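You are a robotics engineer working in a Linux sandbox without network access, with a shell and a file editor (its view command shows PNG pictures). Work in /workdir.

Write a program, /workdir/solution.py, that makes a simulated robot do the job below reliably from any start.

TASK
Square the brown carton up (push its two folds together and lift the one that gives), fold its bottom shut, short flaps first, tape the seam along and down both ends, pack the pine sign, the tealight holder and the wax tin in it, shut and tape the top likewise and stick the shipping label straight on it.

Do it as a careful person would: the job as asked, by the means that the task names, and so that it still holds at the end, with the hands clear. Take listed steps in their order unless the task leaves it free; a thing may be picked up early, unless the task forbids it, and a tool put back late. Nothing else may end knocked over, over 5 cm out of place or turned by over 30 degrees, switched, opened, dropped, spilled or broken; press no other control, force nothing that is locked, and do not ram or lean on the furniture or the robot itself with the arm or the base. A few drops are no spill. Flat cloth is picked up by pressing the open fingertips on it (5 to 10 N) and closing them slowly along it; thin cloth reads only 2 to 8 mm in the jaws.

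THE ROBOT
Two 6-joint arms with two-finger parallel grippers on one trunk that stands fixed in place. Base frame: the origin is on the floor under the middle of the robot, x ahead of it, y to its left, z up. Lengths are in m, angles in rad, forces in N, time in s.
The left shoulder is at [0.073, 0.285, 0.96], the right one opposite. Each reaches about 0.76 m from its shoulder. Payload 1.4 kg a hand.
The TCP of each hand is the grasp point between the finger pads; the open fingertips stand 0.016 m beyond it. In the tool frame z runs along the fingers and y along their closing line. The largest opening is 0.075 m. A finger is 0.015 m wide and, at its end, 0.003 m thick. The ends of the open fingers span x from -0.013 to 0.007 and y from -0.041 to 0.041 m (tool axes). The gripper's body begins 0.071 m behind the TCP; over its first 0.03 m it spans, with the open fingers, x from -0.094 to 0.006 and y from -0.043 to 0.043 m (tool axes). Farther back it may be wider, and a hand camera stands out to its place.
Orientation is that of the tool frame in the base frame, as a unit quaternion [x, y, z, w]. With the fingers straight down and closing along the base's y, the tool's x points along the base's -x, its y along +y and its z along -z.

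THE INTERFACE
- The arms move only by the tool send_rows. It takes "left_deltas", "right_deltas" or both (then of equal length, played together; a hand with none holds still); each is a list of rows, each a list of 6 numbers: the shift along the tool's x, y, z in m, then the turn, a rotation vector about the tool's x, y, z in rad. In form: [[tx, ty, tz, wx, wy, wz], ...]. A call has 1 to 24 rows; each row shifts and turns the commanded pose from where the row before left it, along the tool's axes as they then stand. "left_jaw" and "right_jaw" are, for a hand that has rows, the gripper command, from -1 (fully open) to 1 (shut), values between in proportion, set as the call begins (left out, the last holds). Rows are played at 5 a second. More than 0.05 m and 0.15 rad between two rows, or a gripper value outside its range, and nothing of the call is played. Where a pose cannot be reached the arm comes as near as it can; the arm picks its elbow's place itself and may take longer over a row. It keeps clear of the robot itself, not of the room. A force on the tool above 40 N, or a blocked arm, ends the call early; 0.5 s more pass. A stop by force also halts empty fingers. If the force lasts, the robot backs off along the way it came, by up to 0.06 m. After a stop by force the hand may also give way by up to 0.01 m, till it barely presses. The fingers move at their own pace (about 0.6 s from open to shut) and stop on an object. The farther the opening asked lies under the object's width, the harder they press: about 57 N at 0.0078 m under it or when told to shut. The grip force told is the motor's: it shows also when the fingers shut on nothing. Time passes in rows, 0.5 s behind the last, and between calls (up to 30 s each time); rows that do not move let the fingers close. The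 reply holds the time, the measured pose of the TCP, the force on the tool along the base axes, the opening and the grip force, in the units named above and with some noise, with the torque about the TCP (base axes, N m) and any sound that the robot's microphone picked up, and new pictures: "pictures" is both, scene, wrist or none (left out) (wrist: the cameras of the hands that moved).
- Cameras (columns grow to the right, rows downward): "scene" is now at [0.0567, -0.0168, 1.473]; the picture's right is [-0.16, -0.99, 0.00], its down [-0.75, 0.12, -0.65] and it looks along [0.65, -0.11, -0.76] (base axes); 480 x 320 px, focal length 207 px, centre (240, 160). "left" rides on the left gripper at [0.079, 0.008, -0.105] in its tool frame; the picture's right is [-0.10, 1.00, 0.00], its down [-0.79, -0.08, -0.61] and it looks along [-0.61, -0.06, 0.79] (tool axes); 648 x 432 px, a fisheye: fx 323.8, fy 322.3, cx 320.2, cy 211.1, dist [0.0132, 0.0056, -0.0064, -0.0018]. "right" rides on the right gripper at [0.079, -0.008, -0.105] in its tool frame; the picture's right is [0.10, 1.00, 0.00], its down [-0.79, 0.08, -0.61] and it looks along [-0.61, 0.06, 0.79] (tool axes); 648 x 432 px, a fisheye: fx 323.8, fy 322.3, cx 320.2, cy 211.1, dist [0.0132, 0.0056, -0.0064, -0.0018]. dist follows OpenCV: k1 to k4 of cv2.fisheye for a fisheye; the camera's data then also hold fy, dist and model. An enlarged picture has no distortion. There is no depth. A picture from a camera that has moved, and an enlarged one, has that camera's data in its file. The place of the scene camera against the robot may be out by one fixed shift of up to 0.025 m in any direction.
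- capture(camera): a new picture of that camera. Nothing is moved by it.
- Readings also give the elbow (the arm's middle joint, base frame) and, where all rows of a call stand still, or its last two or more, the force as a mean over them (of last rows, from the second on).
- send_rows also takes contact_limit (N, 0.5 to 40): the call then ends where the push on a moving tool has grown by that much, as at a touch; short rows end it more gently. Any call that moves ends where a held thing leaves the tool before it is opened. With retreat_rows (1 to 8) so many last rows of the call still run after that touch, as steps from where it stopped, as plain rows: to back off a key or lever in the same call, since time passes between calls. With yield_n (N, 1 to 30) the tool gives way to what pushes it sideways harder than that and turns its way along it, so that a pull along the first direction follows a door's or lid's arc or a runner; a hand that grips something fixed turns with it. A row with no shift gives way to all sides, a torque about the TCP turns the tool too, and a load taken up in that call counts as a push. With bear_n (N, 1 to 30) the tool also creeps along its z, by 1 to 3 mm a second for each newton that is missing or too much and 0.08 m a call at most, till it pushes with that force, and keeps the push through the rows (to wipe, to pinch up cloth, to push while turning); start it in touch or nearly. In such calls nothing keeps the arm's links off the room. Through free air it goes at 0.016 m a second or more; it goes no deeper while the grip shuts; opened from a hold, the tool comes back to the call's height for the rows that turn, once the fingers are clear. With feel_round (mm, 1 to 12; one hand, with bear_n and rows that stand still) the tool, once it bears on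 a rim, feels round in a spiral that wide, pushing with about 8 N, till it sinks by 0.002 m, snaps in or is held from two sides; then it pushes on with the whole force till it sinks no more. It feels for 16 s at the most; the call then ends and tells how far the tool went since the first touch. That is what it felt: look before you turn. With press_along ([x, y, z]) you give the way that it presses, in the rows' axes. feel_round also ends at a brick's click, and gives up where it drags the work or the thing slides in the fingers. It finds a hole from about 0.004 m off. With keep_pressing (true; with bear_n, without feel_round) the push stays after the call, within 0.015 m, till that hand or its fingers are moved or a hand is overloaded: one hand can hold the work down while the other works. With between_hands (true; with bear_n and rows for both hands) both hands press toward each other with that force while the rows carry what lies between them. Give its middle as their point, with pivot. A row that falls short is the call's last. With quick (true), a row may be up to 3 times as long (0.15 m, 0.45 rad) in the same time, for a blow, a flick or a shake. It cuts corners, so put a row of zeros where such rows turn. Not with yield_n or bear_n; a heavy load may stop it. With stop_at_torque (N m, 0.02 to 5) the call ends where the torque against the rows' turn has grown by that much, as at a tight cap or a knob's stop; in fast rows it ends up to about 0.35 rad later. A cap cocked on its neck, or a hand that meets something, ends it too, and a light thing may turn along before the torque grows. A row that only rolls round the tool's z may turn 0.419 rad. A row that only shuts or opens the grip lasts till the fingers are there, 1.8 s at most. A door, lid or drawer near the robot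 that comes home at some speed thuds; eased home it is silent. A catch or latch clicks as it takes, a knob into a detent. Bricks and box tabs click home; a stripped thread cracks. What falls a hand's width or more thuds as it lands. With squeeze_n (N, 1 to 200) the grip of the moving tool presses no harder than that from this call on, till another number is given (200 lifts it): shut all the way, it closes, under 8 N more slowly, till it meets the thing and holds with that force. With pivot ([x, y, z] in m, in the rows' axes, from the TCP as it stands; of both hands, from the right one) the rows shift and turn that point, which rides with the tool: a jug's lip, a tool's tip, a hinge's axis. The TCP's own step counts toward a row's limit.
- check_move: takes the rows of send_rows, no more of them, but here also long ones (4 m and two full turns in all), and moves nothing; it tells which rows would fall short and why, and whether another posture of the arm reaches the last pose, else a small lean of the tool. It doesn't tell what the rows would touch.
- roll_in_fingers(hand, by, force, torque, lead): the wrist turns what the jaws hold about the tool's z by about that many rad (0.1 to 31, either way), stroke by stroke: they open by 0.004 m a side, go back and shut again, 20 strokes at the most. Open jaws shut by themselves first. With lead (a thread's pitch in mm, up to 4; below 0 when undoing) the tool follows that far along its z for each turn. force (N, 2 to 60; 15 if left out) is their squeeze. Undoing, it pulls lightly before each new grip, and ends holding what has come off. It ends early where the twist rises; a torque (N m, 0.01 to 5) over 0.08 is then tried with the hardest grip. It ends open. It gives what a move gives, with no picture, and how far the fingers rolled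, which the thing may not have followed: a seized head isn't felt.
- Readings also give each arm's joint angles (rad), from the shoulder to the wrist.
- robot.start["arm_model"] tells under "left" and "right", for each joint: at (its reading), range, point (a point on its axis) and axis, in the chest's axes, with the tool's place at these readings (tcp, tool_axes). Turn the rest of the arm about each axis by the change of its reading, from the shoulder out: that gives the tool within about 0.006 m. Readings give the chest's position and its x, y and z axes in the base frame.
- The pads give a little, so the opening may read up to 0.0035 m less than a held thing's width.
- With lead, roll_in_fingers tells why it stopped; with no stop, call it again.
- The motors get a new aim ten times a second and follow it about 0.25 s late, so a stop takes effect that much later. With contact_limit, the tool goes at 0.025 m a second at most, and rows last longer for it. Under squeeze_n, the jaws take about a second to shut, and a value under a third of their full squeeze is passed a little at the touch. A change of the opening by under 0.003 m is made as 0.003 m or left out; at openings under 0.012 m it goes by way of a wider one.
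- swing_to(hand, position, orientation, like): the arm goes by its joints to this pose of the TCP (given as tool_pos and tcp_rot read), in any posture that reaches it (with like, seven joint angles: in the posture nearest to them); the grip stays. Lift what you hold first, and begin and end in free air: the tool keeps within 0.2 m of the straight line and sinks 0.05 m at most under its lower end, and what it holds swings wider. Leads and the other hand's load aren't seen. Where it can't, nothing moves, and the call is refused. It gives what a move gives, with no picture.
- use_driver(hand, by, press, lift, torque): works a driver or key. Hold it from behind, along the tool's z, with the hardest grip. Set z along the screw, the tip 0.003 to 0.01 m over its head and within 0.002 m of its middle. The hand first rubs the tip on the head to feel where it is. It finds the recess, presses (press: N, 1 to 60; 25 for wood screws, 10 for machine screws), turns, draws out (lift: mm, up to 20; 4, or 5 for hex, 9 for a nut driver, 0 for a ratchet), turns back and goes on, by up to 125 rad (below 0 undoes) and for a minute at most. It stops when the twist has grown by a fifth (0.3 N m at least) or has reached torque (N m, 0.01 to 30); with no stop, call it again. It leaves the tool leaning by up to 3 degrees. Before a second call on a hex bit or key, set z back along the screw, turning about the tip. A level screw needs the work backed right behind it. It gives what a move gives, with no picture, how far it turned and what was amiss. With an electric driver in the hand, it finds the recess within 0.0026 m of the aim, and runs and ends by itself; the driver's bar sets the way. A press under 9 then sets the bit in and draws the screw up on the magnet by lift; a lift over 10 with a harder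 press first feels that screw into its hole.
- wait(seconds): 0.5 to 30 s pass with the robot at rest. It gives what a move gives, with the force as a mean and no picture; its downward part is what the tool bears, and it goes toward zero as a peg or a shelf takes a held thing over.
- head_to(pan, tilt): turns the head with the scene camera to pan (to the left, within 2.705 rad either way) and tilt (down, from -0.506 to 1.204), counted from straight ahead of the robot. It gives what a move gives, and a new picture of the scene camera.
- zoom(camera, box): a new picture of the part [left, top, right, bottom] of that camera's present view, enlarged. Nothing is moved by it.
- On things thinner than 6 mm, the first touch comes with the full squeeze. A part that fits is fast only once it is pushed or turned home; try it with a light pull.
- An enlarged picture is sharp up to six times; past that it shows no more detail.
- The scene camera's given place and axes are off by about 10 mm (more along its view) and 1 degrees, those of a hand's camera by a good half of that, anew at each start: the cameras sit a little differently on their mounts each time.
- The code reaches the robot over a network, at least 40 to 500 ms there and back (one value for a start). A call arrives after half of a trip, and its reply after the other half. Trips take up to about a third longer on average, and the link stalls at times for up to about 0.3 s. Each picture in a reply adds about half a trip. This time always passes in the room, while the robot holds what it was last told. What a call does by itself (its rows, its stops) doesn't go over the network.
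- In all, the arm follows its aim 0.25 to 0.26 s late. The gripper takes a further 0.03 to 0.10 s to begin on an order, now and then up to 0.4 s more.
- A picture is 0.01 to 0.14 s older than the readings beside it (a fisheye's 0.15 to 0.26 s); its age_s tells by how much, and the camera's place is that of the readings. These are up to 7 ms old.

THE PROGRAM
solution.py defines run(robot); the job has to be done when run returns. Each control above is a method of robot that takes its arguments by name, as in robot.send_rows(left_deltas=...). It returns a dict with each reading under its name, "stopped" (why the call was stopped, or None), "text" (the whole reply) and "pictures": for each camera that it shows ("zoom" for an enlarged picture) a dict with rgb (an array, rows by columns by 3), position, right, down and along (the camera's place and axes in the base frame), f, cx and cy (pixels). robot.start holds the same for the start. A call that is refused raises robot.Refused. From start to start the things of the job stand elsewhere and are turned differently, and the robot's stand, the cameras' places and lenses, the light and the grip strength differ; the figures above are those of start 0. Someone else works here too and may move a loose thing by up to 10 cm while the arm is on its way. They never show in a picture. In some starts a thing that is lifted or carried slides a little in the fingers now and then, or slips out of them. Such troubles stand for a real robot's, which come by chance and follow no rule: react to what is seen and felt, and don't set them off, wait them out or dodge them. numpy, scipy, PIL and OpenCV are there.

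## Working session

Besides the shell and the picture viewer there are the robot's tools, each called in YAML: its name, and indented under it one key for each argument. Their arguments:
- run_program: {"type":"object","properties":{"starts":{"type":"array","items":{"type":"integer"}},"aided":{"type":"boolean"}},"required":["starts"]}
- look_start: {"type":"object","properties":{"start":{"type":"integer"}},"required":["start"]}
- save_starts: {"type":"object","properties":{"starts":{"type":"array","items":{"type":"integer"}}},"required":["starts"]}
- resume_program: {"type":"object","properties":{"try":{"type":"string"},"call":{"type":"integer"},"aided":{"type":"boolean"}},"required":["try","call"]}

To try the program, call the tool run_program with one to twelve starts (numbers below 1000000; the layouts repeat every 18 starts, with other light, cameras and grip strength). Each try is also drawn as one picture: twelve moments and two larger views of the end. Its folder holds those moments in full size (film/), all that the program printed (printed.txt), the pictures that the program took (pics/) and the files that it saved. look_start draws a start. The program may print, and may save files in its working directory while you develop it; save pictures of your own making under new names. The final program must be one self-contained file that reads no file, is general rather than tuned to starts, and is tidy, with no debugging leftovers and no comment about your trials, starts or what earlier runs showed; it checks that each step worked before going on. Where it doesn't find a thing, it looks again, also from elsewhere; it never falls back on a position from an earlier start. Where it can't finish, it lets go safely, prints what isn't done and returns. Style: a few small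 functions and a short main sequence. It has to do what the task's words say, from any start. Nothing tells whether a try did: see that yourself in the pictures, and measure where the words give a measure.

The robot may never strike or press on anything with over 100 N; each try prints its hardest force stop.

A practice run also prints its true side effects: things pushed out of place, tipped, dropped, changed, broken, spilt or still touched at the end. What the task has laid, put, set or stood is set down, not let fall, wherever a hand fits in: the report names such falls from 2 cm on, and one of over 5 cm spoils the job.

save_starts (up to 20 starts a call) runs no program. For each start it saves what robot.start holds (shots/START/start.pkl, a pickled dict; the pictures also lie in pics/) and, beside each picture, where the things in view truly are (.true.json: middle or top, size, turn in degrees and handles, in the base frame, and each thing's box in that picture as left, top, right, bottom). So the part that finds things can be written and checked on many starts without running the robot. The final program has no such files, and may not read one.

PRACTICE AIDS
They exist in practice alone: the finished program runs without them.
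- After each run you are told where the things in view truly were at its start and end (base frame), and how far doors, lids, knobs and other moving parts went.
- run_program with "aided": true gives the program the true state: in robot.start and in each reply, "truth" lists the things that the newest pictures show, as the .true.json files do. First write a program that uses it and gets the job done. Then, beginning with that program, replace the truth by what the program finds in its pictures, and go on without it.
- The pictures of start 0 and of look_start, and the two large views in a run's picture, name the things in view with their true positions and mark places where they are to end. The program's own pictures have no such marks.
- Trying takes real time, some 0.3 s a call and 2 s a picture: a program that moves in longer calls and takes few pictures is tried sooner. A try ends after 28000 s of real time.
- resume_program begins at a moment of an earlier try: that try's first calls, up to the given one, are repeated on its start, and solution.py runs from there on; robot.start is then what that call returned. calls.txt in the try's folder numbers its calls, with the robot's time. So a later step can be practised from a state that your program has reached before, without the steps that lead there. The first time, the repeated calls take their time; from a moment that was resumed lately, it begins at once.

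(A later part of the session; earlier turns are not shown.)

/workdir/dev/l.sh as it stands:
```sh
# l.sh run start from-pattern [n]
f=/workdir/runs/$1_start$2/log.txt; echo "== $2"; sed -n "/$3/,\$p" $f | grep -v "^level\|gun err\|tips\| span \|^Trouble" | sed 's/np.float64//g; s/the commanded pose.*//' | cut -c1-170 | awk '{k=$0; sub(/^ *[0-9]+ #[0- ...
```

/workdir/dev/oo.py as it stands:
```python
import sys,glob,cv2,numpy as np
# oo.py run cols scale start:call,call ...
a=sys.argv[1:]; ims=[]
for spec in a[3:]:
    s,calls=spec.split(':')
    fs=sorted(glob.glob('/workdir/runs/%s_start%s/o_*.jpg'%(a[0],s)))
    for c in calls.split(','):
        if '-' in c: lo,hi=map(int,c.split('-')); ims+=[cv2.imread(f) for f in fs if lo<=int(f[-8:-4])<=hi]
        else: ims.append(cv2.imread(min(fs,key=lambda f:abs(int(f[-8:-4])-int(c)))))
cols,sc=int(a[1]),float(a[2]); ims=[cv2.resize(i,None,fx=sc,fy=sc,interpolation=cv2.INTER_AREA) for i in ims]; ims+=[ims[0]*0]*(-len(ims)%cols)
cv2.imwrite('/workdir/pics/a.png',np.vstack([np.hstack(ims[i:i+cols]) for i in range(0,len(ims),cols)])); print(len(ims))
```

run_program:
  starts: [122,123,129,130,133,134,135,136,137,138,139,142]
  aided: true

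```text
start 122: the program ran to its end; ended at 261 s after 147 calls; force stops 2, the hardest at 52 N; side effects: tape gun is still touched; picture: runs/204_start122/film.png
truly, at the start (base frame, m): pine sign middle [0.267, -0.421, 0.764], turned 57.0 degrees; brown carton inside top [0.285, -0.005, 0.818], turned -90.0 degrees; tealight holder middle [0.394, -0.45, 0.775], turned 51.0 degrees; wax tin middle [0.337, -0.53, 0.769], turned 55.0 degrees; shipping label middle [0.405, 0.357, 0.83], turned -90.0 degrees; brown carton left bottom flap middle [0.245, 0.025, 0.748], turned to 0.0 degrees (shut 90.0, open 0.0); brown carton left wall middle [0.33, 0.025, 0.748], turned to 2.0 degrees (shut 90.0, open 0.0); brown carton front bottom flap middle [0.241, -0.005, 0.742], turned to 0.0 degrees (shut 90.0, open 0.0); brown carton right bottom flap middle [0.245, -0.185, 0.744], turned to -0.0 degrees (shut 90.0, open 0.0); brown carton back bottom flap middle [0.241, -0.155, 0.751], turned to 0.0 degrees (shut 90.0, open 0.0); brown carton back wall middle [0.33, -0.155, 0.751], turned to 178.0 degrees (shut 90.0, open 0.0); brown carton left top flap middle [0.415, 0.025, 0.748], turned to 0.0 degrees (shut 90.0, open 0.0); brown carton front top flap middle [0.419, -0.005, 0.742], turned to 0.0 degrees (shut 90.0, open 0.0); red work board middle [0.324, -0.462, 0.747], turned 55.0 degrees; brown carton back top flap middle [0.419, -0.155, 0.751], turned to 0.0 degrees (shut 90.0, open 0.0); red tape gun middle [0.334, 0.217, 0.784], turned 0.0 degrees
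truly, at the end (base frame, m): pine sign middle [0.267, -0.421, 0.764], turned 57.0 degrees; brown carton inside top [0.285, -0.005, 0.818], turned -90.0 degrees; tealight holder middle [0.394, -0.45, 0.775], turned 51.0 degrees; wax tin middle [0.337, -0.53, 0.769], turned 55.0 degrees; shipping label middle [0.405, 0.357, 0.831], turned -90.0 degrees; red tape gun middle [0.316, 0.323, 0.849], turned -83.0 degrees; label feeder middle [0.431, 0.357, 0.792], turned -90.0 degrees; black work board middle [0.34, 0.285, 0.747], turned -90.0 degrees; red work board middle [0.324, -0.462, 0.747], turned 55.0 degrees; brown carton right bottom flap middle [0.245, -0.185, 0.744], turned to -0.0 degrees (shut 90.0, open 0.0); brown carton left bottom flap middle [0.245, 0.025, 0.748], turned to 0.0 degrees (shut 90.0, open 0.0); brown carton left wall middle [0.33, 0.025, 0.748], turned to 2.0 degrees (shut 90.0, open 0.0); brown carton right wall middle [0.33, -0.185, 0.744], turned to 2.0 degrees (shut 90.0, open 0.0); scrap tray middle [0.358, 0.81, 0.752], turned -90.0 degrees; brown carton back bottom flap middle [0.241, -0.155, 0.751], turned to 0.0 degrees (shut 90.0, open 0.0); brown carton left top flap middle [0.415, 0.025, 0.748], turned to 0.0 degrees (shut 90.0, open 0.0)
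truly, parts that move: brown carton left bottom flap turns from 90 (shut) to 0 (open) degrees: 0 at the start, 0 to 0 on the way, 0 at the end; brown carton left wall turns from 90 (shut) to 0 (open) degrees: 2 at the start, 2 to 2 on the way, 2 at the end; brown carton front bottom flap turns from 90 (shut) to 0 (open) degrees: 0 at the start, 0 to 0 on the way, 0 at the end; brown carton right bottom flap turns from 90 (shut) to 0 (open) degrees: -0 at the start, -0 to -0 on the way, -0 at the end; brown carton back bottom flap turns from 90 (shut) to 0 (open) degrees: 0 at the start, 0 to 0 on the way, 0 at the end; brown carton back wall turns from 90 (shut) to 0 (open) degrees: 178 at the start, 178 to 178 on the way, 178 at the end; brown carton left top flap turns from 90 (shut) to 0 (open) degrees: 0 at the start, 0 to 0 on the way, 0 at the end; brown carton front top flap turns from 90 (shut) to 0 (open) degrees: 0 at the start, 0 to 0 on the way, 0 at the end
#115 T move_gun>put_gun>set_down>play>play: the arm was stopped: stopped in row 4 (left hand): the force on the tool passed its limit at 47 N (the reading
#145 T move_gun>put_gun>set_down>play>play: the arm was stopped: stopped in row 4 (left hand): the force on the tool passed its limit at 52 N (the reading
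FAILED step 1 #146

start 123: the program ran to its end; ended at 1415 s after 638 calls; force stops 0; side effects: none; picture: runs/204_start123/film.png
truly, at the start (base frame, m): pine sign middle [0.345, -0.432, 0.764], turned 2.0 degrees; brown carton inside top [0.26, -0.012, 0.818], turned -92.0 degrees; tealight holder middle [0.395, -0.552, 0.775], turned -4.0 degrees; wax tin middle [0.297, -0.551, 0.769], turned 0.0 degrees; shipping label middle [0.42, 0.341, 0.83], turned -89.0 degrees; brown carton left wall middle [0.306, 0.016, 0.748], turned to 2.0 degrees (shut 90.0, open 0.0); brown carton left bottom flap middle [0.221, 0.019, 0.748], turned to 0.0 degrees (shut 90.0, open 0.0); brown carton front bottom flap middle [0.216, -0.011, 0.742], turned to 0.0 degrees (shut 90.0, open 0.0); brown carton left top flap middle [0.391, 0.013, 0.748], turned to 0.0 degrees (shut 90.0, open 0.0); brown carton front top flap middle [0.394, -0.017, 0.742], turned to 0.0 degrees (shut 90.0, open 0.0); brown carton back wall middle [0.299, -0.164, 0.751], turned to 178.0 degrees (shut 90.0, open 0.0); brown carton back bottom flap middle [0.211, -0.16, 0.751], turned to 0.0 degrees (shut 90.0, open 0.0); brown carton right bottom flap middle [0.213, -0.191, 0.744], turned to -0.0 degrees (shut 90.0, open 0.0); brown carton back top flap middle [0.388, -0.167, 0.751], turned to 0.0 degrees (shut 90.0, open 0.0); red work board middle [0.345, -0.502, 0.747], turned 0.0 degrees; red tape gun middle [0.351, 0.2, 0.784], turned 1.0 degrees
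truly, at the end (base frame, m): brown carton middle [0.405, -0.063, 0.792], turned -122.0 degrees; shipping label middle [0.316, -0.009, 0.845], turned 147.0 degrees; red work board middle [0.345, -0.501, 0.747], turned 0.0 degrees; label feeder middle [0.448, 0.342, 0.792], turned -89.0 degrees; black work board middle [0.358, 0.268, 0.747], turned -89.0 degrees; red tape gun middle [0.353, 0.203, 0.784], turned 4.0 degrees; brown carton right wall middle [0.285, -0.11, 0.792], turned to 92.3 degrees (shut 90.0, open 0.0)
truly, parts that move: brown carton left wall turns from 90 (shut) to 0 (open) degrees: 2 at the start, 2 to 135 on the way, 92.3 at the end; brown carton left bottom flap turns from 90 (shut) to 0 (open) degrees: 0 at the start, -45.2 to 172 on the way, 89.7 at the end; brown carton front bottom flap turns from 90 (shut) to 0 (open) degrees: 0 at the start, 0 to 90.6 on the way, 90 at the end; brown carton left top flap turns from 90 (shut) to 0 (open) degrees: 0 at the start, -70.4 to 172 on the way, 94.1 at the end; brown carton front top flap turns from 90 (shut) to 0 (open) degrees: 0 at the start, -3 to 90.5 on the way, 90.5 at the end; brown carton back wall turns from 90 (shut) to 0 (open) degrees: 178 at the start, 45 to 178 on the way, 87.7 at the end; brown carton back bottom flap turns from 90 (shut) to 0 (open) degrees: 0 at the start, -5.6 to 90.4 on the way, 90 at the end; brown carton right bottom flap turns from 90 (shut) to 0 (open) degrees: -0 at the start, -45 to 172 on the way, 89.7 at the end
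DONE to step 16 #637

start 129: the program ran to its end; ended at 1220 s after 659 calls; force stops 1, the hardest at 40 N; side effects: none; picture: runs/204_start129/film.png
truly, at the start (base frame, m): brown carton middle [0.393, 0.065, 0.742], turned -96.0 degrees; pine sign middle [0.528, -0.335, 0.764], turned -68.0 degrees; brown carton inside top [0.348, 0.069, 0.818], turned -96.0 degrees; tealight holder middle [0.433, -0.423, 0.775], turned -74.0 degrees; wax tin middle [0.399, -0.331, 0.769], turned -70.0 degrees; shipping label middle [0.569, 0.494, 0.83], turned -93.0 degrees; brown carton back bottom flap middle [0.289, -0.076, 0.751], turned to 0.0 degrees (shut 90.0, open 0.0); brown carton back wall middle [0.378, -0.085, 0.751], turned to 178.0 degrees (shut 90.0, open 0.0); brown carton back top flap middle [0.466, -0.093, 0.751], turned to 0.0 degrees (shut 90.0, open 0.0); brown carton front bottom flap middle [0.304, 0.073, 0.742], turned to 0.0 degrees (shut 90.0, open 0.0); red tape gun middle [0.491, 0.358, 0.784], turned -3.0 degrees; black work board middle [0.501, 0.426, 0.747], turned -93.0 degrees; red work board middle [0.463, -0.359, 0.747], turned -70.0 degrees; brown carton left bottom flap middle [0.311, 0.103, 0.748], turned to 0.0 degrees (shut 90.0, open 0.0); brown carton left wall middle [0.396, 0.095, 0.748], turned to 2.0 degrees (shut 90.0, open 0.0); brown carton front top flap middle [0.481, 0.056, 0.742], turned to 0.0 degrees (shut 90.0, open 0.0)
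truly, at the end (base frame, m): brown carton middle [0.455, 0.025, 0.792], turned -101.0 degrees; shipping label middle [0.35, 0.03, 0.845], turned 170.0 degrees; red work board middle [0.463, -0.359, 0.747], turned -70.0 degrees; black work board middle [0.501, 0.426, 0.747], turned -93.0 degrees; red tape gun middle [0.505, 0.357, 0.784], turned -3.0 degrees; brown carton left wall middle [0.399, 0.141, 0.792], turned to 87.6 degrees (shut 90.0, open 0.0)
truly, parts that move: brown carton back bottom flap turns from 90 (shut) to 0 (open) degrees: 0 at the start, -9.7 to 90.4 on the way, 90 at the end; brown carton back wall turns from 90 (shut) to 0 (open) degrees: 178 at the start, 45 to 178 on the way, 92.4 at the end; brown carton back top flap turns from 90 (shut) to 0 (open) degrees: 0 at the start, 0 to 90.5 on the way, 90 at the end; brown carton front bottom flap turns from 90 (shut) to 0 (open) degrees: 0 at the start, -1.9 to 90.5 on the way, 90 at the end; brown carton left bottom flap turns from 90 (shut) to 0 (open) degrees: 0 at the start, -44.4 to 172 on the way, 89.7 at the end; brown carton left wall turns from 90 (shut) to 0 (open) degrees: 2 at the start, 2 to 135 on the way, 87.6 at the end; brown carton front top flap turns from 90 (shut) to 0 (open) degrees: 0 at the start, -3.1 to 90.4 on the way, 90.4 at the end; brown carton left top flap turns from 90 (shut) to 0 (open) degrees: 0 at the start, -69 to 171.5 on the way, 91.7 at the end
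#340 T turn_to>stand_up>approach>travel>play>play: the arm was stopped: stopped in row 3 (left hand): the force on the tool passed its limit at 40 N (the reading
DONE to step 16 #658

start 130: the program ran to its end; ended at 1320 s after 678 calls; force stops 0; side effects: none; picture: runs/204_start130/film.png
truly, at the start (base frame, m): pine sign middle [0.517, -0.491, 0.764], turned -33.0 degrees; brown carton inside top [0.453, -0.12, 0.818], turned -94.0 degrees; tealight holder middle [0.49, -0.618, 0.775], turned -39.0 degrees; wax tin middle [0.409, -0.562, 0.769], turned -35.0 degrees; shipping label middle [0.588, 0.34, 0.83], turned -95.0 degrees; brown carton left bottom flap middle [0.415, -0.087, 0.748], turned to 0.0 degrees (shut 90.0, open 0.0); brown carton front bottom flap middle [0.409, -0.117, 0.742], turned to 0.0 degrees (shut 90.0, open 0.0); brown carton left wall middle [0.499, -0.093, 0.748], turned to 2.0 degrees (shut 90.0, open 0.0); brown carton back bottom flap middle [0.399, -0.266, 0.751], turned to 0.0 degrees (shut 90.0, open 0.0); red tape gun middle [0.504, 0.207, 0.784], turned -5.0 degrees; brown carton left top flap middle [0.584, -0.099, 0.748], turned to 0.0 degrees (shut 90.0, open 0.0); red work board middle [0.477, -0.548, 0.747], turned -35.0 degrees; brown carton back wall middle [0.487, -0.272, 0.751], turned to 178.0 degrees (shut 90.0, open 0.0); black work board middle [0.516, 0.274, 0.747], turned -95.0 degrees
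truly, at the end (base frame, m): brown carton middle [0.515, -0.021, 0.792], turned -99.0 degrees; shipping label middle [0.415, -0.017, 0.845], turned 171.0 degrees; red work board middle [0.477, -0.548, 0.747], turned -35.0 degrees; black work board middle [0.517, 0.274, 0.747], turned -95.0 degrees
truly, parts that move: brown carton left bottom flap turns from 90 (shut) to 0 (open) degrees: 0 at the start, -44.1 to 172 on the way, 89.7 at the end; brown carton front bottom flap turns from 90 (shut) to 0 (open) degrees: 0 at the start, -1.1 to 90.7 on the way, 90 at the end; brown carton left wall turns from 90 (shut) to 0 (open) degrees: 2 at the start, 2 to 135 on the way, 89.4 at the end; brown carton back bottom flap turns from 90 (shut) to 0 (open) degrees: 0 at the start, -12.9 to 90.6 on the way, 90 at the end; brown carton left top flap turns from 90 (shut) to 0 (open) degrees: 0 at the start, -69.7 to 172 on the way, 92.9 at the end; brown carton back wall turns from 90 (shut) to 0 (open) degrees: 178 at the start, 45 to 178 on the way, 90.6 at the end; brown carton front top flap turns from 90 (shut) to 0 (open) degrees: 0 at the start, -3.6 to 90.5 on the way, 90.5 at the end; brown carton back top flap turns from 90 (shut) to 0 (open) degrees: 0 at the start, -0.3 to 90.6 on the way, 90.2 at the end
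#380 T pack>pick_good>play>play: the arm was stopped: stopped in row 4 (right hand): the held thing left the tool; the commanded pose is now th
DONE to step 16 #677

start 133: the program ran to its end; ended at 833 s after 389 calls; force stops 0; side effects: none; picture: runs/204_start133/film.png
truly, at the start (base frame, m): pine sign middle [0.495, -0.566, 0.764], turned 175.0 degrees; brown carton inside top [0.409, -0.025, 0.818], turned -86.0 degrees; tealight holder middle [0.461, -0.44, 0.775], turned 169.0 degrees; wax tin middle [0.558, -0.453, 0.769], turned 173.0 degrees; shipping label middle [0.563, 0.333, 0.83], turned -93.0 degrees; brown carton back bottom flap middle [0.375, -0.177, 0.751], turned to 0.0 degrees (shut 90.0, open 0.0); brown carton left bottom flap middle [0.367, 0.003, 0.748], turned to 0.0 degrees (shut 90.0, open 0.0); brown carton front bottom flap middle [0.365, -0.028, 0.742], turned to 0.0 degrees (shut 90.0, open 0.0); brown carton back wall middle [0.464, -0.171, 0.751], turned to 178.0 degrees (shut 90.0, open 0.0); brown carton left wall middle [0.452, 0.008, 0.748], turned to 2.0 degrees (shut 90.0, open 0.0); red tape gun middle [0.484, 0.197, 0.784], turned -3.0 degrees; brown carton back top flap middle [0.553, -0.166, 0.751], turned to 0.0 degrees (shut 90.0, open 0.0); brown carton left top flap middle [0.537, 0.014, 0.748], turned to 0.0 degrees (shut 90.0, open 0.0); black work board middle [0.494, 0.264, 0.747], turned -93.0 degrees; red work board middle [0.504, -0.496, 0.747], turned 173.0 degrees
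truly, at the end (base frame, m): brown carton middle [0.343, 0.01, 0.866], turned -120.0 degrees; pine sign middle [0.495, -0.566, 0.764], turned 175.0 degrees; brown carton inside top [0.409, -0.029, 0.911], turned -120.0 degrees; tealight holder middle [0.461, -0.44, 0.775], turned 169.0 degrees; wax tin middle [0.558, -0.453, 0.769], turned 173.0 degrees; shipping label middle [0.563, 0.333, 0.83], turned -93.0 degrees; red tape gun middle [0.391, 0.389, 0.784], turned -73.0 degrees; red work board middle [0.504, -0.496, 0.747], turned 173.0 degrees; brown carton right wall middle [0.353, -0.124, 0.866], turned to 87.7 degrees (shut 90.0, open 0.0); black work board middle [0.494, 0.264, 0.747], turned -93.0 degrees; brown carton right bottom flap middle [0.373, -0.092, 0.91], turned to 94.6 degrees (shut 90.0, open 0.0); brown carton right top flap middle [0.353, -0.124, 0.782], turned to 0.0 degrees (shut 90.0, open 0.0)
truly, parts that move: brown carton back bottom flap turns from 90 (shut) to 0 (open) degrees: 0 at the start, -11.4 to 90.5 on the way, 90.5 at the end; brown carton left bottom flap turns from 90 (shut) to 0 (open) degrees: 0 at the start, -44.3 to 172 on the way, 93.8 at the end; brown carton front bottom flap turns from 90 (shut) to 0 (open) degrees: 0 at the start, 0 to 90.4 on the way, 90.3 at the end; brown carton back wall turns from 90 (shut) to 0 (open) degrees: 178 at the start, 45 to 178 on the way, 92.3 at the end; brown carton left wall turns from 90 (shut) to 0 (open) degrees: 2 at the start, 2 to 135 on the way, 87.7 at the end; brown carton back top flap turns from 90 (shut) to 0 (open) degrees: 0 at the start, 0 to 2.1 on the way, 1.6 at the end; brown carton left top flap turns from 90 (shut) to 0 (open) degrees: 0 at the start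, 0 to 0 on the way, -0 at the end; brown carton front top flap turns from 90 (shut) to 0 (open) degrees: 0 at the start, -0.7 to 1.6 on the way, 0.8 at the end
#316 T seal: the strip is not whole
#387 T seal: the strip is not whole
FAILED step 6 #388

start 134: the program ran to its end; ended at 1370 s after 632 calls; force stops 0; side effects: none; picture: runs/204_start134/film.png
truly, at the start (base frame, m): pine sign middle [0.448, -0.312, 0.764], turned 32.0 degrees; brown carton inside top [0.312, 0.089, 0.818], turned -88.0 degrees; tealight holder middle [0.552, -0.391, 0.775], turned 26.0 degrees; wax tin middle [0.467, -0.44, 0.769], turned 30.0 degrees; shipping label middle [0.481, 0.473, 0.83], turned -90.0 degrees; brown carton left bottom flap middle [0.271, 0.118, 0.748], turned to 0.0 degrees (shut 90.0, open 0.0); brown carton left wall middle [0.356, 0.121, 0.748], turned to 2.0 degrees (shut 90.0, open 0.0); brown carton front bottom flap middle [0.268, 0.087, 0.742], turned to 0.0 degrees (shut 90.0, open 0.0); brown carton left top flap middle [0.441, 0.124, 0.748], turned to 0.0 degrees (shut 90.0, open 0.0); brown carton front top flap middle [0.446, 0.094, 0.742], turned to 0.0 degrees (shut 90.0, open 0.0); brown carton back wall middle [0.363, -0.059, 0.751], turned to 178.0 degrees (shut 90.0, open 0.0); brown carton back bottom flap middle [0.274, -0.062, 0.751], turned to 0.0 degrees (shut 90.0, open 0.0); red tape gun middle [0.409, 0.334, 0.784], turned 0.0 degrees; brown carton right bottom flap middle [0.279, -0.092, 0.744], turned to -0.0 degrees (shut 90.0, open 0.0); brown carton right wall middle [0.364, -0.089, 0.744], turned to 2.0 degrees (shut 90.0, open 0.0); brown carton back top flap middle [0.451, -0.056, 0.751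], turned to 0.0 degrees (shut 90.0, open 0.0)
truly, at the end (base frame, m): brown carton middle [0.45, -0.019, 0.792], turned -119.0 degrees; shipping label middle [0.36, 0.032, 0.845], turned 151.0 degrees; black work board middle [0.416, 0.401, 0.747], turned -90.0 degrees; red tape gun middle [0.412, 0.335, 0.784], turned -1.0 degrees; red work board middle [0.483, -0.374, 0.747], turned 30.0 degrees
truly, parts that move: brown carton left bottom flap turns from 90 (shut) to 0 (open) degrees: 0 at the start, -44.6 to 172 on the way, 89.7 at the end; brown carton left wall turns from 90 (shut) to 0 (open) degrees: 2 at the start, 2 to 135 on the way, 91.9 at the end; brown carton front bottom flap turns from 90 (shut) to 0 (open) degrees: 0 at the start, 0 to 90.5 on the way, 90 at the end; brown carton left top flap turns from 90 (shut) to 0 (open) degrees: 0 at the start, -69.6 to 162.5 on the way, 92.4 at the end; brown carton front top flap turns from 90 (shut) to 0 (open) degrees: 0 at the start, -1.9 to 90.6 on the way, 90.6 at the end; brown carton back wall turns from 90 (shut) to 0 (open) degrees: 178 at the start, 45 to 178 on the way, 88.1 at the end; brown carton back bottom flap turns from 90 (shut) to 0 (open) degrees: 0 at the start, -6.3 to 90.4 on the way, 90 at the end; brown carton right bottom flap turns from 90 (shut) to 0 (open) degrees: -0 at the start, -43.3 to 169.3 on the way, 89.7 at the end
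DONE to step 16 #631

start 135: the program ran to its end; ended at 1300 s after 670 calls; force stops 0; side effects: none; picture: runs/204_start135/film.png
truly, at the start (base frame, m): pine sign middle [0.41, -0.355, 0.764], turned 16.0 degrees; brown carton inside top [0.332, -0.01, 0.818], turned -88.0 degrees; tealight holder middle [0.489, -0.459, 0.775], turned 10.0 degrees; wax tin middle [0.394, -0.484, 0.769], turned 14.0 degrees; shipping label middle [0.566, 0.392, 0.83], turned -89.0 degrees; brown carton left bottom flap middle [0.29, 0.019, 0.748], turned to 0.0 degrees (shut 90.0, open 0.0); brown carton front bottom flap middle [0.288, -0.012, 0.742], turned to 0.0 degrees (shut 90.0, open 0.0); brown carton left wall middle [0.375, 0.022, 0.748], turned to 2.0 degrees (shut 90.0, open 0.0); brown carton back bottom flap middle [0.293, -0.161, 0.751], turned to 0.0 degrees (shut 90.0, open 0.0); brown carton back wall middle [0.381, -0.158, 0.751], turned to 178.0 degrees (shut 90.0, open 0.0); brown carton left top flap middle [0.46, 0.024, 0.748], turned to 0.0 degrees (shut 90.0, open 0.0); brown carton back top flap middle [0.47, -0.155, 0.751], turned to 0.0 degrees (shut 90.0, open 0.0); brown carton front top flap middle [0.465, -0.006, 0.742], turned to 0.0 degrees (shut 90.0, open 0.0); red work board middle [0.428, -0.423, 0.747], turned 14.0 degrees; red tape gun middle [0.496, 0.252, 0.784], turned 1.0 degrees; carton leaflet middle [0.68, -0.112, 0.873], turned -88.0 degrees
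truly, at the end (base frame, m): brown carton middle [0.455, -0.015, 0.792], turned -120.0 degrees; shipping label middle [0.36, 0.035, 0.845], turned 150.0 degrees; red work board middle [0.428, -0.423, 0.747], turned 14.0 degrees; black work board middle [0.502, 0.32, 0.747], turned -89.0 degrees; red tape gun middle [0.503, 0.255, 0.784], turned 1.0 degrees
truly, parts that move: brown carton left bottom flap turns from 90 (shut) to 0 (open) degrees: 0 at the start, -43.7 to 172 on the way, 89.7 at the end; brown carton front bottom flap turns from 90 (shut) to 0 (open) degrees: 0 at the start, -1.2 to 90.6 on the way, 90 at the end; brown carton left wall turns from 90 (shut) to 0 (open) degrees: 2 at the start, 2 to 135 on the way, 91.1 at the end; brown carton back bottom flap turns from 90 (shut) to 0 (open) degrees: 0 at the start, -11.2 to 90.5 on the way, 90 at the end; brown carton back wall turns from 90 (shut) to 0 (open) degrees: 178 at the start, 45 to 178 on the way, 88.9 at the end; brown carton left top flap turns from 90 (shut) to 0 (open) degrees: 0 at the start, -69.6 to 172 on the way, 93.2 at the end; brown carton back top flap turns from 90 (shut) to 0 (open) degrees: 0 at the start, -1.9 to 90.6 on the way, 90.3 at the end; brown carton front top flap turns from 90 (shut) to 0 (open) degrees: 0 at the start, -2.1 to 90.6 on the way, 90.6 at the end
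#440 T pack>pick_good: the wax tin is not between the fingers
DONE to step 16 #669

start 136: the program ran to its end; ended at 1314 s after 687 calls; force stops 0; side effects: none; picture: runs/204_start136/film.png
truly, at the start (base frame, m): pine sign middle [0.325, -0.37, 0.764], turned 123.0 degrees; brown carton inside top [0.357, 0.189, 0.818], turned -96.0 degrees; tealight holder middle [0.402, -0.265, 0.775], turned 117.0 degrees; wax tin middle [0.452, -0.349, 0.769], turned 121.0 degrees; shipping label middle [0.493, 0.548, 0.83], turned -93.0 degrees; brown carton left bottom flap middle [0.32, 0.223, 0.748], turned to 0.0 degrees (shut 90.0, open 0.0); brown carton front bottom flap middle [0.313, 0.194, 0.742], turned to 0.0 degrees (shut 90.0, open 0.0); brown carton back bottom flap middle [0.297, 0.044, 0.751], turned to 0.0 degrees (shut 90.0, open 0.0); brown carton left wall middle [0.405, 0.214, 0.748], turned to 2.0 degrees (shut 90.0, open 0.0); brown carton back wall middle [0.386, 0.035, 0.751], turned to 178.0 degrees (shut 90.0, open 0.0); brown carton left top flap middle [0.489, 0.205, 0.748], turned to 0.0 degrees (shut 90.0, open 0.0); brown carton front top flap middle [0.49, 0.175, 0.742], turned to 0.0 degrees (shut 90.0, open 0.0); brown carton back top flap middle [0.474, 0.026, 0.751], turned to 0.0 degrees (shut 90.0, open 0.0); red tape gun middle [0.415, 0.412, 0.784], turned -3.0 degrees; red work board middle [0.385, -0.334, 0.747], turned 121.0 degrees; carton leaflet middle [0.643, 0.097, 0.873], turned -90.0 degrees
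truly, at the end (base frame, m): brown carton middle [0.459, 0.025, 0.792], turned -100.0 degrees; shipping label middle [0.355, 0.032, 0.845], turned 169.0 degrees; red tape gun middle [0.414, 0.417, 0.784], turned -3.0 degrees; black work board middle [0.425, 0.48, 0.747], turned -93.0 degrees; red work board middle [0.385, -0.334, 0.747], turned 121.0 degrees; brown carton left wall middle [0.402, 0.141, 0.792], turned to 87.5 degrees (shut 90.0, open 0.0)
truly, parts that move: brown carton left bottom flap turns from 90 (shut) to 0 (open) degrees: 0 at the start, -43.6 to 172 on the way, 89.7 at the end; brown carton front bottom flap turns from 90 (shut) to 0 (open) degrees: 0 at the start, -1.5 to 90.4 on the way, 90 at the end; brown carton back bottom flap turns from 90 (shut) to 0 (open) degrees: 0 at the start, -7.7 to 90.4 on the way, 90 at the end; brown carton left wall turns from 90 (shut) to 0 (open) degrees: 2 at the start, 2 to 135 on the way, 87.5 at the end; brown carton back wall turns from 90 (shut) to 0 (open) degrees: 178 at the start, 45 to 178 on the way, 92.5 at the end; brown carton left top flap turns from 90 (shut) to 0 (open) degrees: 0 at the start, -68.8 to 171.2 on the way, 91.7 at the end; brown carton front top flap turns from 90 (shut) to 0 (open) degrees: 0 at the start, -2.6 to 90.4 on the way, 90.4 at the end; brown carton back top flap turns from 90 (shut) to 0 (open) degrees: 0 at the start, -0.2 to 90.5 on the way, 90 at the end
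DONE to step 16 #686

start 137: the program ran to its end; ended at 1449 s after 647 calls; force stops 0; side effects: none; picture: runs/204_start137/film.png
truly, at the start (base frame, m): pine sign middle [0.487, -0.344, 0.764], turned -94.0 degrees; brown carton inside top [0.356, 0.029, 0.818], turned -97.0 degrees; tealight holder middle [0.362, -0.38, 0.775], turned -100.0 degrees; wax tin middle [0.373, -0.283, 0.769], turned -96.0 degrees; shipping label middle [0.54, 0.426, 0.83], turned -86.0 degrees; brown carton left bottom flap middle [0.319, 0.064, 0.748], turned to 0.0 degrees (shut 90.0, open 0.0); brown carton back wall middle [0.382, -0.125, 0.751], turned to 178.0 degrees (shut 90.0, open 0.0); brown carton back bottom flap middle [0.294, -0.114, 0.751], turned to 0.0 degrees (shut 90.0, open 0.0); brown carton front bottom flap middle [0.312, 0.035, 0.742], turned to 0.0 degrees (shut 90.0, open 0.0); brown carton left wall middle [0.404, 0.054, 0.748], turned to 2.0 degrees (shut 90.0, open 0.0); brown carton back top flap middle [0.47, -0.135, 0.751], turned to 0.0 degrees (shut 90.0, open 0.0); red work board middle [0.418, -0.336, 0.747], turned -96.0 degrees; brown carton left top flap middle [0.488, 0.044, 0.748], turned to 0.0 degrees (shut 90.0, open 0.0); brown carton front top flap middle [0.488, 0.013, 0.742], turned to 0.0 degrees (shut 90.0, open 0.0); red tape gun middle [0.479, 0.281, 0.784], turned 4.0 degrees; black work board middle [0.481, 0.349, 0.747], turned -86.0 degrees
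truly, at the end (base frame, m): brown carton middle [0.453, -0.012, 0.792], turned -120.0 degrees; shipping label middle [0.357, 0.027, 0.845], turned 149.0 degrees; red work board middle [0.418, -0.336, 0.747], turned -96.0 degrees; black work board middle [0.481, 0.349, 0.747], turned -86.0 degrees; red tape gun middle [0.48, 0.284, 0.784], turned 4.0 degrees
truly, parts that move: brown carton left bottom flap turns from 90 (shut) to 0 (open) degrees: 0 at the start, -44.6 to 172 on the way, 89.7 at the end; brown carton back wall turns from 90 (shut) to 0 (open) degrees: 178 at the start, 45 to 178 on the way, 90.2 at the end; brown carton back bottom flap turns from 90 (shut) to 0 (open) degrees: 0 at the start, -9.4 to 90.8 on the way, 90 at the end; brown carton front bottom flap turns from 90 (shut) to 0 (open) degrees: 0 at the start, -1.3 to 90.8 on the way, 90 at the end; brown carton left wall turns from 90 (shut) to 0 (open) degrees: 2 at the start, 2 to 135 on the way, 89.8 at the end; brown carton back top flap turns from 90 (shut) to 0 (open) degrees: 0 at the start, 0 to 90.9 on the way, 90.6 at the end; brown carton left top flap turns from 90 (shut) to 0 (open) degrees: 0 at the start, -69.8 to 172 on the way, 97.7 at the end; brown carton front top flap turns from 90 (shut) to 0 (open) degrees: 0 at the start, -2.2 to 90.9 on the way, 90.8 at the end
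DONE to step 16 #646

start 138: the program ran to its end; ended at 1337 s after 684 calls; force stops 0; side effects: none; picture: runs/204_start138/film.png
truly, at the start (base frame, m): pine sign middle [0.435, -0.473, 0.764], turned 84.0 degrees; brown carton inside top [0.381, -0.048, 0.818], turned -86.0 degrees; tealight holder middle [0.56, -0.44, 0.775], turned 78.0 degrees; wax tin middle [0.548, -0.537, 0.769], turned 82.0 degrees; shipping label middle [0.562, 0.39, 0.83], turned -100.0 degrees; brown carton left bottom flap middle [0.338, -0.02, 0.748], turned to 0.0 degrees (shut 90.0, open 0.0); brown carton front bottom flap middle [0.337, -0.051, 0.742], turned to 0.0 degrees (shut 90.0, open 0.0); brown carton left wall middle [0.423, -0.014, 0.748], turned to 2.0 degrees (shut 90.0, open 0.0); brown carton left top flap middle [0.508, -0.008, 0.748], turned to 0.0 degrees (shut 90.0, open 0.0); brown carton back bottom flap middle [0.347, -0.2, 0.751], turned to 0.0 degrees (shut 90.0, open 0.0); brown carton front top flap middle [0.514, -0.038, 0.742], turned to 0.0 degrees (shut 90.0, open 0.0); red tape gun middle [0.468, 0.264, 0.784], turned -10.0 degrees; brown carton back wall middle [0.436, -0.194, 0.751], turned to 178.0 degrees (shut 90.0, open 0.0); brown carton right bottom flap middle [0.353, -0.23, 0.744], turned to -0.0 degrees (shut 90.0, open 0.0); red work board middle [0.504, -0.483, 0.747], turned 82.0 degrees; brown carton back top flap middle [0.524, -0.188, 0.751], turned to 0.0 degrees (shut 90.0, open 0.0)
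truly, at the end (base frame, m): brown carton middle [0.452, 0.019, 0.792], turned -98.0 degrees; shipping label middle [0.349, 0.026, 0.845], turned 172.0 degrees; red work board middle [0.504, -0.483, 0.747], turned 82.0 degrees; black work board middle [0.486, 0.33, 0.747], turned -100.0 degrees; red tape gun middle [0.477, 0.265, 0.784], turned -8.0 degrees; brown carton left wall middle [0.391, 0.138, 0.792], turned to 92.0 degrees (shut 90.0, open 0.0)
truly, parts that move: brown carton left bottom flap turns from 90 (shut) to 0 (open) degrees: 0 at the start, -44.9 to 172 on the way, 89.7 at the end; brown carton front bottom flap turns from 90 (shut) to 0 (open) degrees: 0 at the start, 0 to 90.5 on the way, 90 at the end; brown carton left wall turns from 90 (shut) to 0 (open) degrees: 2 at the start, 2 to 135 on the way, 92 at the end; brown carton left top flap turns from 90 (shut) to 0 (open) degrees: 0 at the start, -70.5 to 172 on the way, 93.4 at the end; brown carton back bottom flap turns from 90 (shut) to 0 (open) degrees: 0 at the start, -9.5 to 90.4 on the way, 90 at the end; brown carton front top flap turns from 90 (shut) to 0 (open) degrees: 0 at the start, -2 to 90.5 on the way, 90.5 at the end; brown carton back wall turns from 90 (shut) to 0 (open) degrees: 178 at the start, 45 to 178 on the way, 88 at the end; brown carton right bottom flap turns from 90 (shut) to 0 (open) degrees: -0 at the start, -43.4 to 172 on the way, 89.7 at the end
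#412 T pack>stow_good>approach>travel>play>play: the arm was stopped: stopped in row 7 (right hand): the held thing left the tool; the commanded pose is now th
DONE to step 16 #683

start 139: the program ran to its end; ended at 31 s after 20 calls; force stops 0; side effects: none; picture: runs/204_start139/film.png
truly, at the start (base frame, m): pine sign middle [0.571, -0.465, 0.764], turned -73.0 degrees; brown carton inside top [0.408, 0.0, 0.818], turned -80.0 degrees; tealight holder middle [0.469, -0.545, 0.775], turned -79.0 degrees; wax tin middle [0.443, -0.451, 0.769], turned -75.0 degrees; shipping label middle [0.629, 0.382, 0.83], turned -92.0 degrees; brown carton back bottom flap middle [0.391, -0.155, 0.751], turned to 0.0 degrees (shut 90.0, open 0.0); brown carton left bottom flap middle [0.363, 0.023, 0.748], turned to 0.0 degrees (shut 90.0, open 0.0); brown carton front bottom flap middle [0.365, -0.008, 0.742], turned to 0.0 degrees (shut 90.0, open 0.0); brown carton left wall middle [0.447, 0.037, 0.748], turned to 2.0 degrees (shut 90.0, open 0.0); brown carton back wall middle [0.478, -0.14, 0.751], turned to 178.0 degrees (shut 90.0, open 0.0); brown carton left top flap middle [0.531, 0.052, 0.748], turned to 0.0 degrees (shut 90.0, open 0.0); brown carton back top flap middle [0.566, -0.125, 0.751], turned to 0.0 degrees (shut 90.0, open 0.0); brown carton front top flap middle [0.54, 0.023, 0.742], turned to 0.0 degrees (shut 90.0, open 0.0); red work board middle [0.504, -0.484, 0.747], turned -75.0 degrees; red tape gun middle [0.553, 0.245, 0.784], turned -2.0 degrees; black work board middle [0.562, 0.312, 0.747], turned -92.0 degrees
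truly, at the end (base frame, m): pine sign middle [0.571, -0.465, 0.764], turned -73.0 degrees; brown carton inside top [0.408, 0.0, 0.818], turned -80.0 degrees; tealight holder middle [0.469, -0.545, 0.775], turned -79.0 degrees; wax tin middle [0.443, -0.451, 0.769], turned -75.0 degrees; shipping label middle [0.629, 0.382, 0.83], turned -92.0 degrees; red work board middle [0.504, -0.484, 0.747], turned -75.0 degrees; brown carton right bottom flap middle [0.4, -0.184, 0.744], turned to -0.0 degrees (shut 90.0, open 0.0); brown carton back bottom flap middle [0.391, -0.155, 0.751], turned to 0.0 degrees (shut 90.0, open 0.0)
truly, parts that move: brown carton back bottom flap turns from 90 (shut) to 0 (open) degrees: 0 at the start, 0 to 0 on the way, 0 at the end; brown carton left bottom flap turns from 90 (shut) to 0 (open) degrees: 0 at the start, 0 to 0 on the way, 0 at the end; brown carton front bottom flap turns from 90 (shut) to 0 (open) degrees: 0 at the start, 0 to 0 on the way, 0 at the end; brown carton left wall turns from 90 (shut) to 0 (open) degrees: 2 at the start, 2 to 2 on the way, 2 at the end; brown carton back wall turns from 90 (shut) to 0 (open) degrees: 178 at the start, 178 to 178 on the way, 178 at the end; brown carton left top flap turns from 90 (shut) to 0 (open) degrees: 0 at the start, 0 to 0 on the way, 0 at the end; brown carton back top flap turns from 90 (shut) to 0 (open) degrees: 0 at the start, 0 to 0 on the way, 0 at the end; brown carton front top flap turns from 90 (shut) to 0 (open) degrees: 0 at the start, 0 to 0 on the way, 0 at the end
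#8 T look_round>survey>take_stock>find_carton: the carton is not found
#18 T take_stock>gun>gun: the tape gun is not found
FAILED step 0 #19

start 142: the program ran to its end; ended at 1418 s after 651 calls; force stops 0; side effects: none; picture: runs/204_start142/film.png
truly, at the start (base frame, m): pine sign middle [0.4, -0.382, 0.764], turned 99.0 degrees; brown carton inside top [0.244, 0.075, 0.818], turned -77.0 degrees; tealight holder middle [0.513, -0.317, 0.775], turned 93.0 degrees; wax tin middle [0.525, -0.414, 0.769], turned 97.0 degrees; shipping label middle [0.441, 0.447, 0.83], turned -85.0 degrees; brown carton back wall middle [0.322, -0.06, 0.751], turned to 178.0 degrees (shut 90.0, open 0.0); brown carton back bottom flap middle [0.235, -0.081, 0.751], turned to 0.0 degrees (shut 90.0, open 0.0); brown carton back top flap middle [0.408, -0.04, 0.751], turned to 0.0 degrees (shut 90.0, open 0.0); brown carton left wall middle [0.28, 0.115, 0.748], turned to 2.0 degrees (shut 90.0, open 0.0); brown carton left bottom flap middle [0.197, 0.095, 0.748], turned to 0.0 degrees (shut 90.0, open 0.0); brown carton front bottom flap middle [0.201, 0.065, 0.742], turned to 0.0 degrees (shut 90.0, open 0.0); brown carton left top flap middle [0.363, 0.134, 0.748], turned to 0.0 degrees (shut 90.0, open 0.0); brown carton front top flap middle [0.373, 0.106, 0.742], turned to 0.0 degrees (shut 90.0, open 0.0); carton leaflet middle [0.578, -0.021, 0.873], turned -90.0 degrees; red tape gun middle [0.382, 0.302, 0.784], turned 5.0 degrees; red work board middle [0.469, -0.373, 0.747], turned 97.0 degrees
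truly, at the end (base frame, m): brown carton middle [0.4, 0.001, 0.792], turned -116.0 degrees; shipping label middle [0.302, 0.036, 0.845], turned 153.0 degrees; black work board middle [0.383, 0.37, 0.747], turned -85.0 degrees; red tape gun middle [0.379, 0.3, 0.784], turned 5.0 degrees; red work board middle [0.469, -0.373, 0.747], turned 97.0 degrees; brown carton left wall middle [0.38, 0.134, 0.792], turned to 92.2 degrees (shut 90.0, open 0.0); brown carton left top flap middle [0.362, 0.1, 0.836], turned to 94.4 degrees (shut 90.0, open 0.0)
truly, parts that move: brown carton back wall turns from 90 (shut) to 0 (open) degrees: 178 at the start, 45 to 178 on the way, 87.8 at the end; brown carton back bottom flap turns from 90 (shut) to 0 (open) degrees: 0 at the start, -7.7 to 90.5 on the way, 90 at the end; brown carton back top flap turns from 90 (shut) to 0 (open) degrees: 0 at the start, -0.4 to 90.5 on the way, 90.1 at the end; brown carton left wall turns from 90 (shut) to 0 (open) degrees: 2 at the start, 2 to 135 on the way, 92.2 at the end; brown carton left bottom flap turns from 90 (shut) to 0 (open) degrees: 0 at the start, -44.1 to 172 on the way, 89.7 at the end; brown carton front bottom flap turns from 90 (shut) to 0 (open) degrees: 0 at the start, 0 to 90.4 on the way, 90 at the end; brown carton left top flap turns from 90 (shut) to 0 (open) degrees: 0 at the start, -69.7 to 172 on the way, 94.4 at the end; brown carton front top flap turns from 90 (shut) to 0 (open) degrees: 0 at the start, -1.9 to 90.5 on the way, 90.5 at the end
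DONE to step 16 #650
```

```bash
cd /workdir && sh dev/l.sh 204 122 "STEP 1 " 40; sh dev/l.sh 204 133 "> tack" 70; cat runs/204_start139/log.txt | cut -c1-170; python3 dev/oo.py 204 3 1.0 122:100-150 139:0-20
```

```text
== 122
 185 #105 STEP 1 laying the tape gun aside
 185 #106 > pick_gun
 198 #110 pick held up -0
#115 T move_gun>put_gun>set_down>play>play: the arm was stopped: stopped in row 4 (left hand): the force on the tool passed its limit at 47 N (the reading
 209 #116 > let_go
 221 #122 down 22 held up 1 F(1 2 -1)
 222 #123 down 11 held up 1 F(1 2 0)
 223 #124 down 2 held up 1 F(0 1 -1)
 225 #125 down -7 held up 3 F(1 2 3)
     #128 REACH right [ 0.234 -0.487  1.039] [-0.9  0.1  1.4  1.6 -0.  -0. ] [-0.05]
 235 #136 > pick_gun
 246 #140 pick held up 1
#145 T move_gun>put_gun>set_down>play>play: the arm was stopped: stopped in row 4 (left hand): the force on the tool passed its limit at 52 N (the reading
FAILED step 1 #146
== 133
 556 #261 > tack
     #263 heard: rip
     #264 heard: rip
     #265 heard: rip
     #266 heard: snap
 571 #268 BOX 1 (0.412 -0.038) y-31 a87[87 91 90 90]
 571 #269 BOX 1 (0.414 -0.035) y-31 a90[90 90 90 90]
 586 #274 held gun off [-2.  1. -0.] [ 0. -0.  1.] true [-3.  4. -3.]
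 586 #274 > run_strip
     #277 heard: rip
     #278 heard: rip
     #282 heard: rip
     #283 heard: rip
     #284 heard: rip
     #285 heard: rip
 613 #287 BOX 1 (0.410 -0.039) y-31 a90[90 90 90 90] TRUE 1 (0.410 -0.033) y-31 a88[90 90 94 95] Q 0.92 0.12 0.62
 613 #288 BOX 1 (0.410 -0.039) y-31 a90[90 90 90 90] TRUE 1 (0.410 -0.033) y-31 a88[90 90 94 95]
     #292 heard: rip
     #294 heard: rip
     #297 heard: snap
STRIP False
 646 #301 down 22 held up 1 F(1 0 -1)
 648 #302 down 11 held up 0 F(0 -1 -1)
 650 #303 down 2 held up 1 F(0 0 0)
 651 #304 down -7 held up 8 F(-2 -1 5)
 660 #309 BOX 1 (0.412 -0.035) y-30 a90[90 90 90 90] ?
#316 T seal: the strip is not whole
 683 #317 > let_go
 699 #329 > pick_gun
 707 #333 pick held up 1
 720 #340 held gun off [ 4. -3.  3.] [ 1. -1.  0.] true [3. 0. 2.]
 730 #344 held gun off [-3. -2.  0.] [-0. -1.  0.] true [-3.  2. -3.]
 730 #344 > run_strip
     #347 heard: rip
     #348 heard: rip
     #352 heard: rip
     #353 heard: rip
     #354 heard: rip
     #355 heard: rip
 757 #357 BOX 1 (0.411 -0.034) y-31 a90[90 90 90 90] Q 0.92 0.14 0.75
     #363 heard: rip
     #365 heard: rip
     #366 heard: rip
     #367 heard: snap
STRIP False
 792 #372 down 22 held up 0 F(0 1 -1)
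 794 #373 down 11 held up 0 F(0 0 -1)
 795 #374 down 2 held up 1 F(1 0 1)
 797 #375 down -7 held up 9 F(0 2 6)
#387 T seal: the strip is not whole
FAILED step 6 #388
   0 #0 STEP 0 finding the things
   6 #8 BOX 0 (0.447 0.039) y9 a9 ? Q 1.00 0.22 0.25
Trouble finding the things: the carton is not found
#8 T look_round>survey>take_stock>find_carton: the carton is not found
   6 #9 > let_go
     #10 REACH left [0.219 0.499 1.029] [ 0.9  0.1  1.4  1.6 -0.   0. ] [-0.05]
     #11 REACH right [ 0.217 -0.502  1.031] [-0.9  0.1  1.4  1.6 -0.  -0. ] [-0.06]
  21 #17 BOX 0 (0.451 0.040) y9 a7 ?
Trouble finding the things: the tape gun is not found
#18 T take_stock>gun>gun: the tape gun is not found
FAILED step 0 #19
21
```

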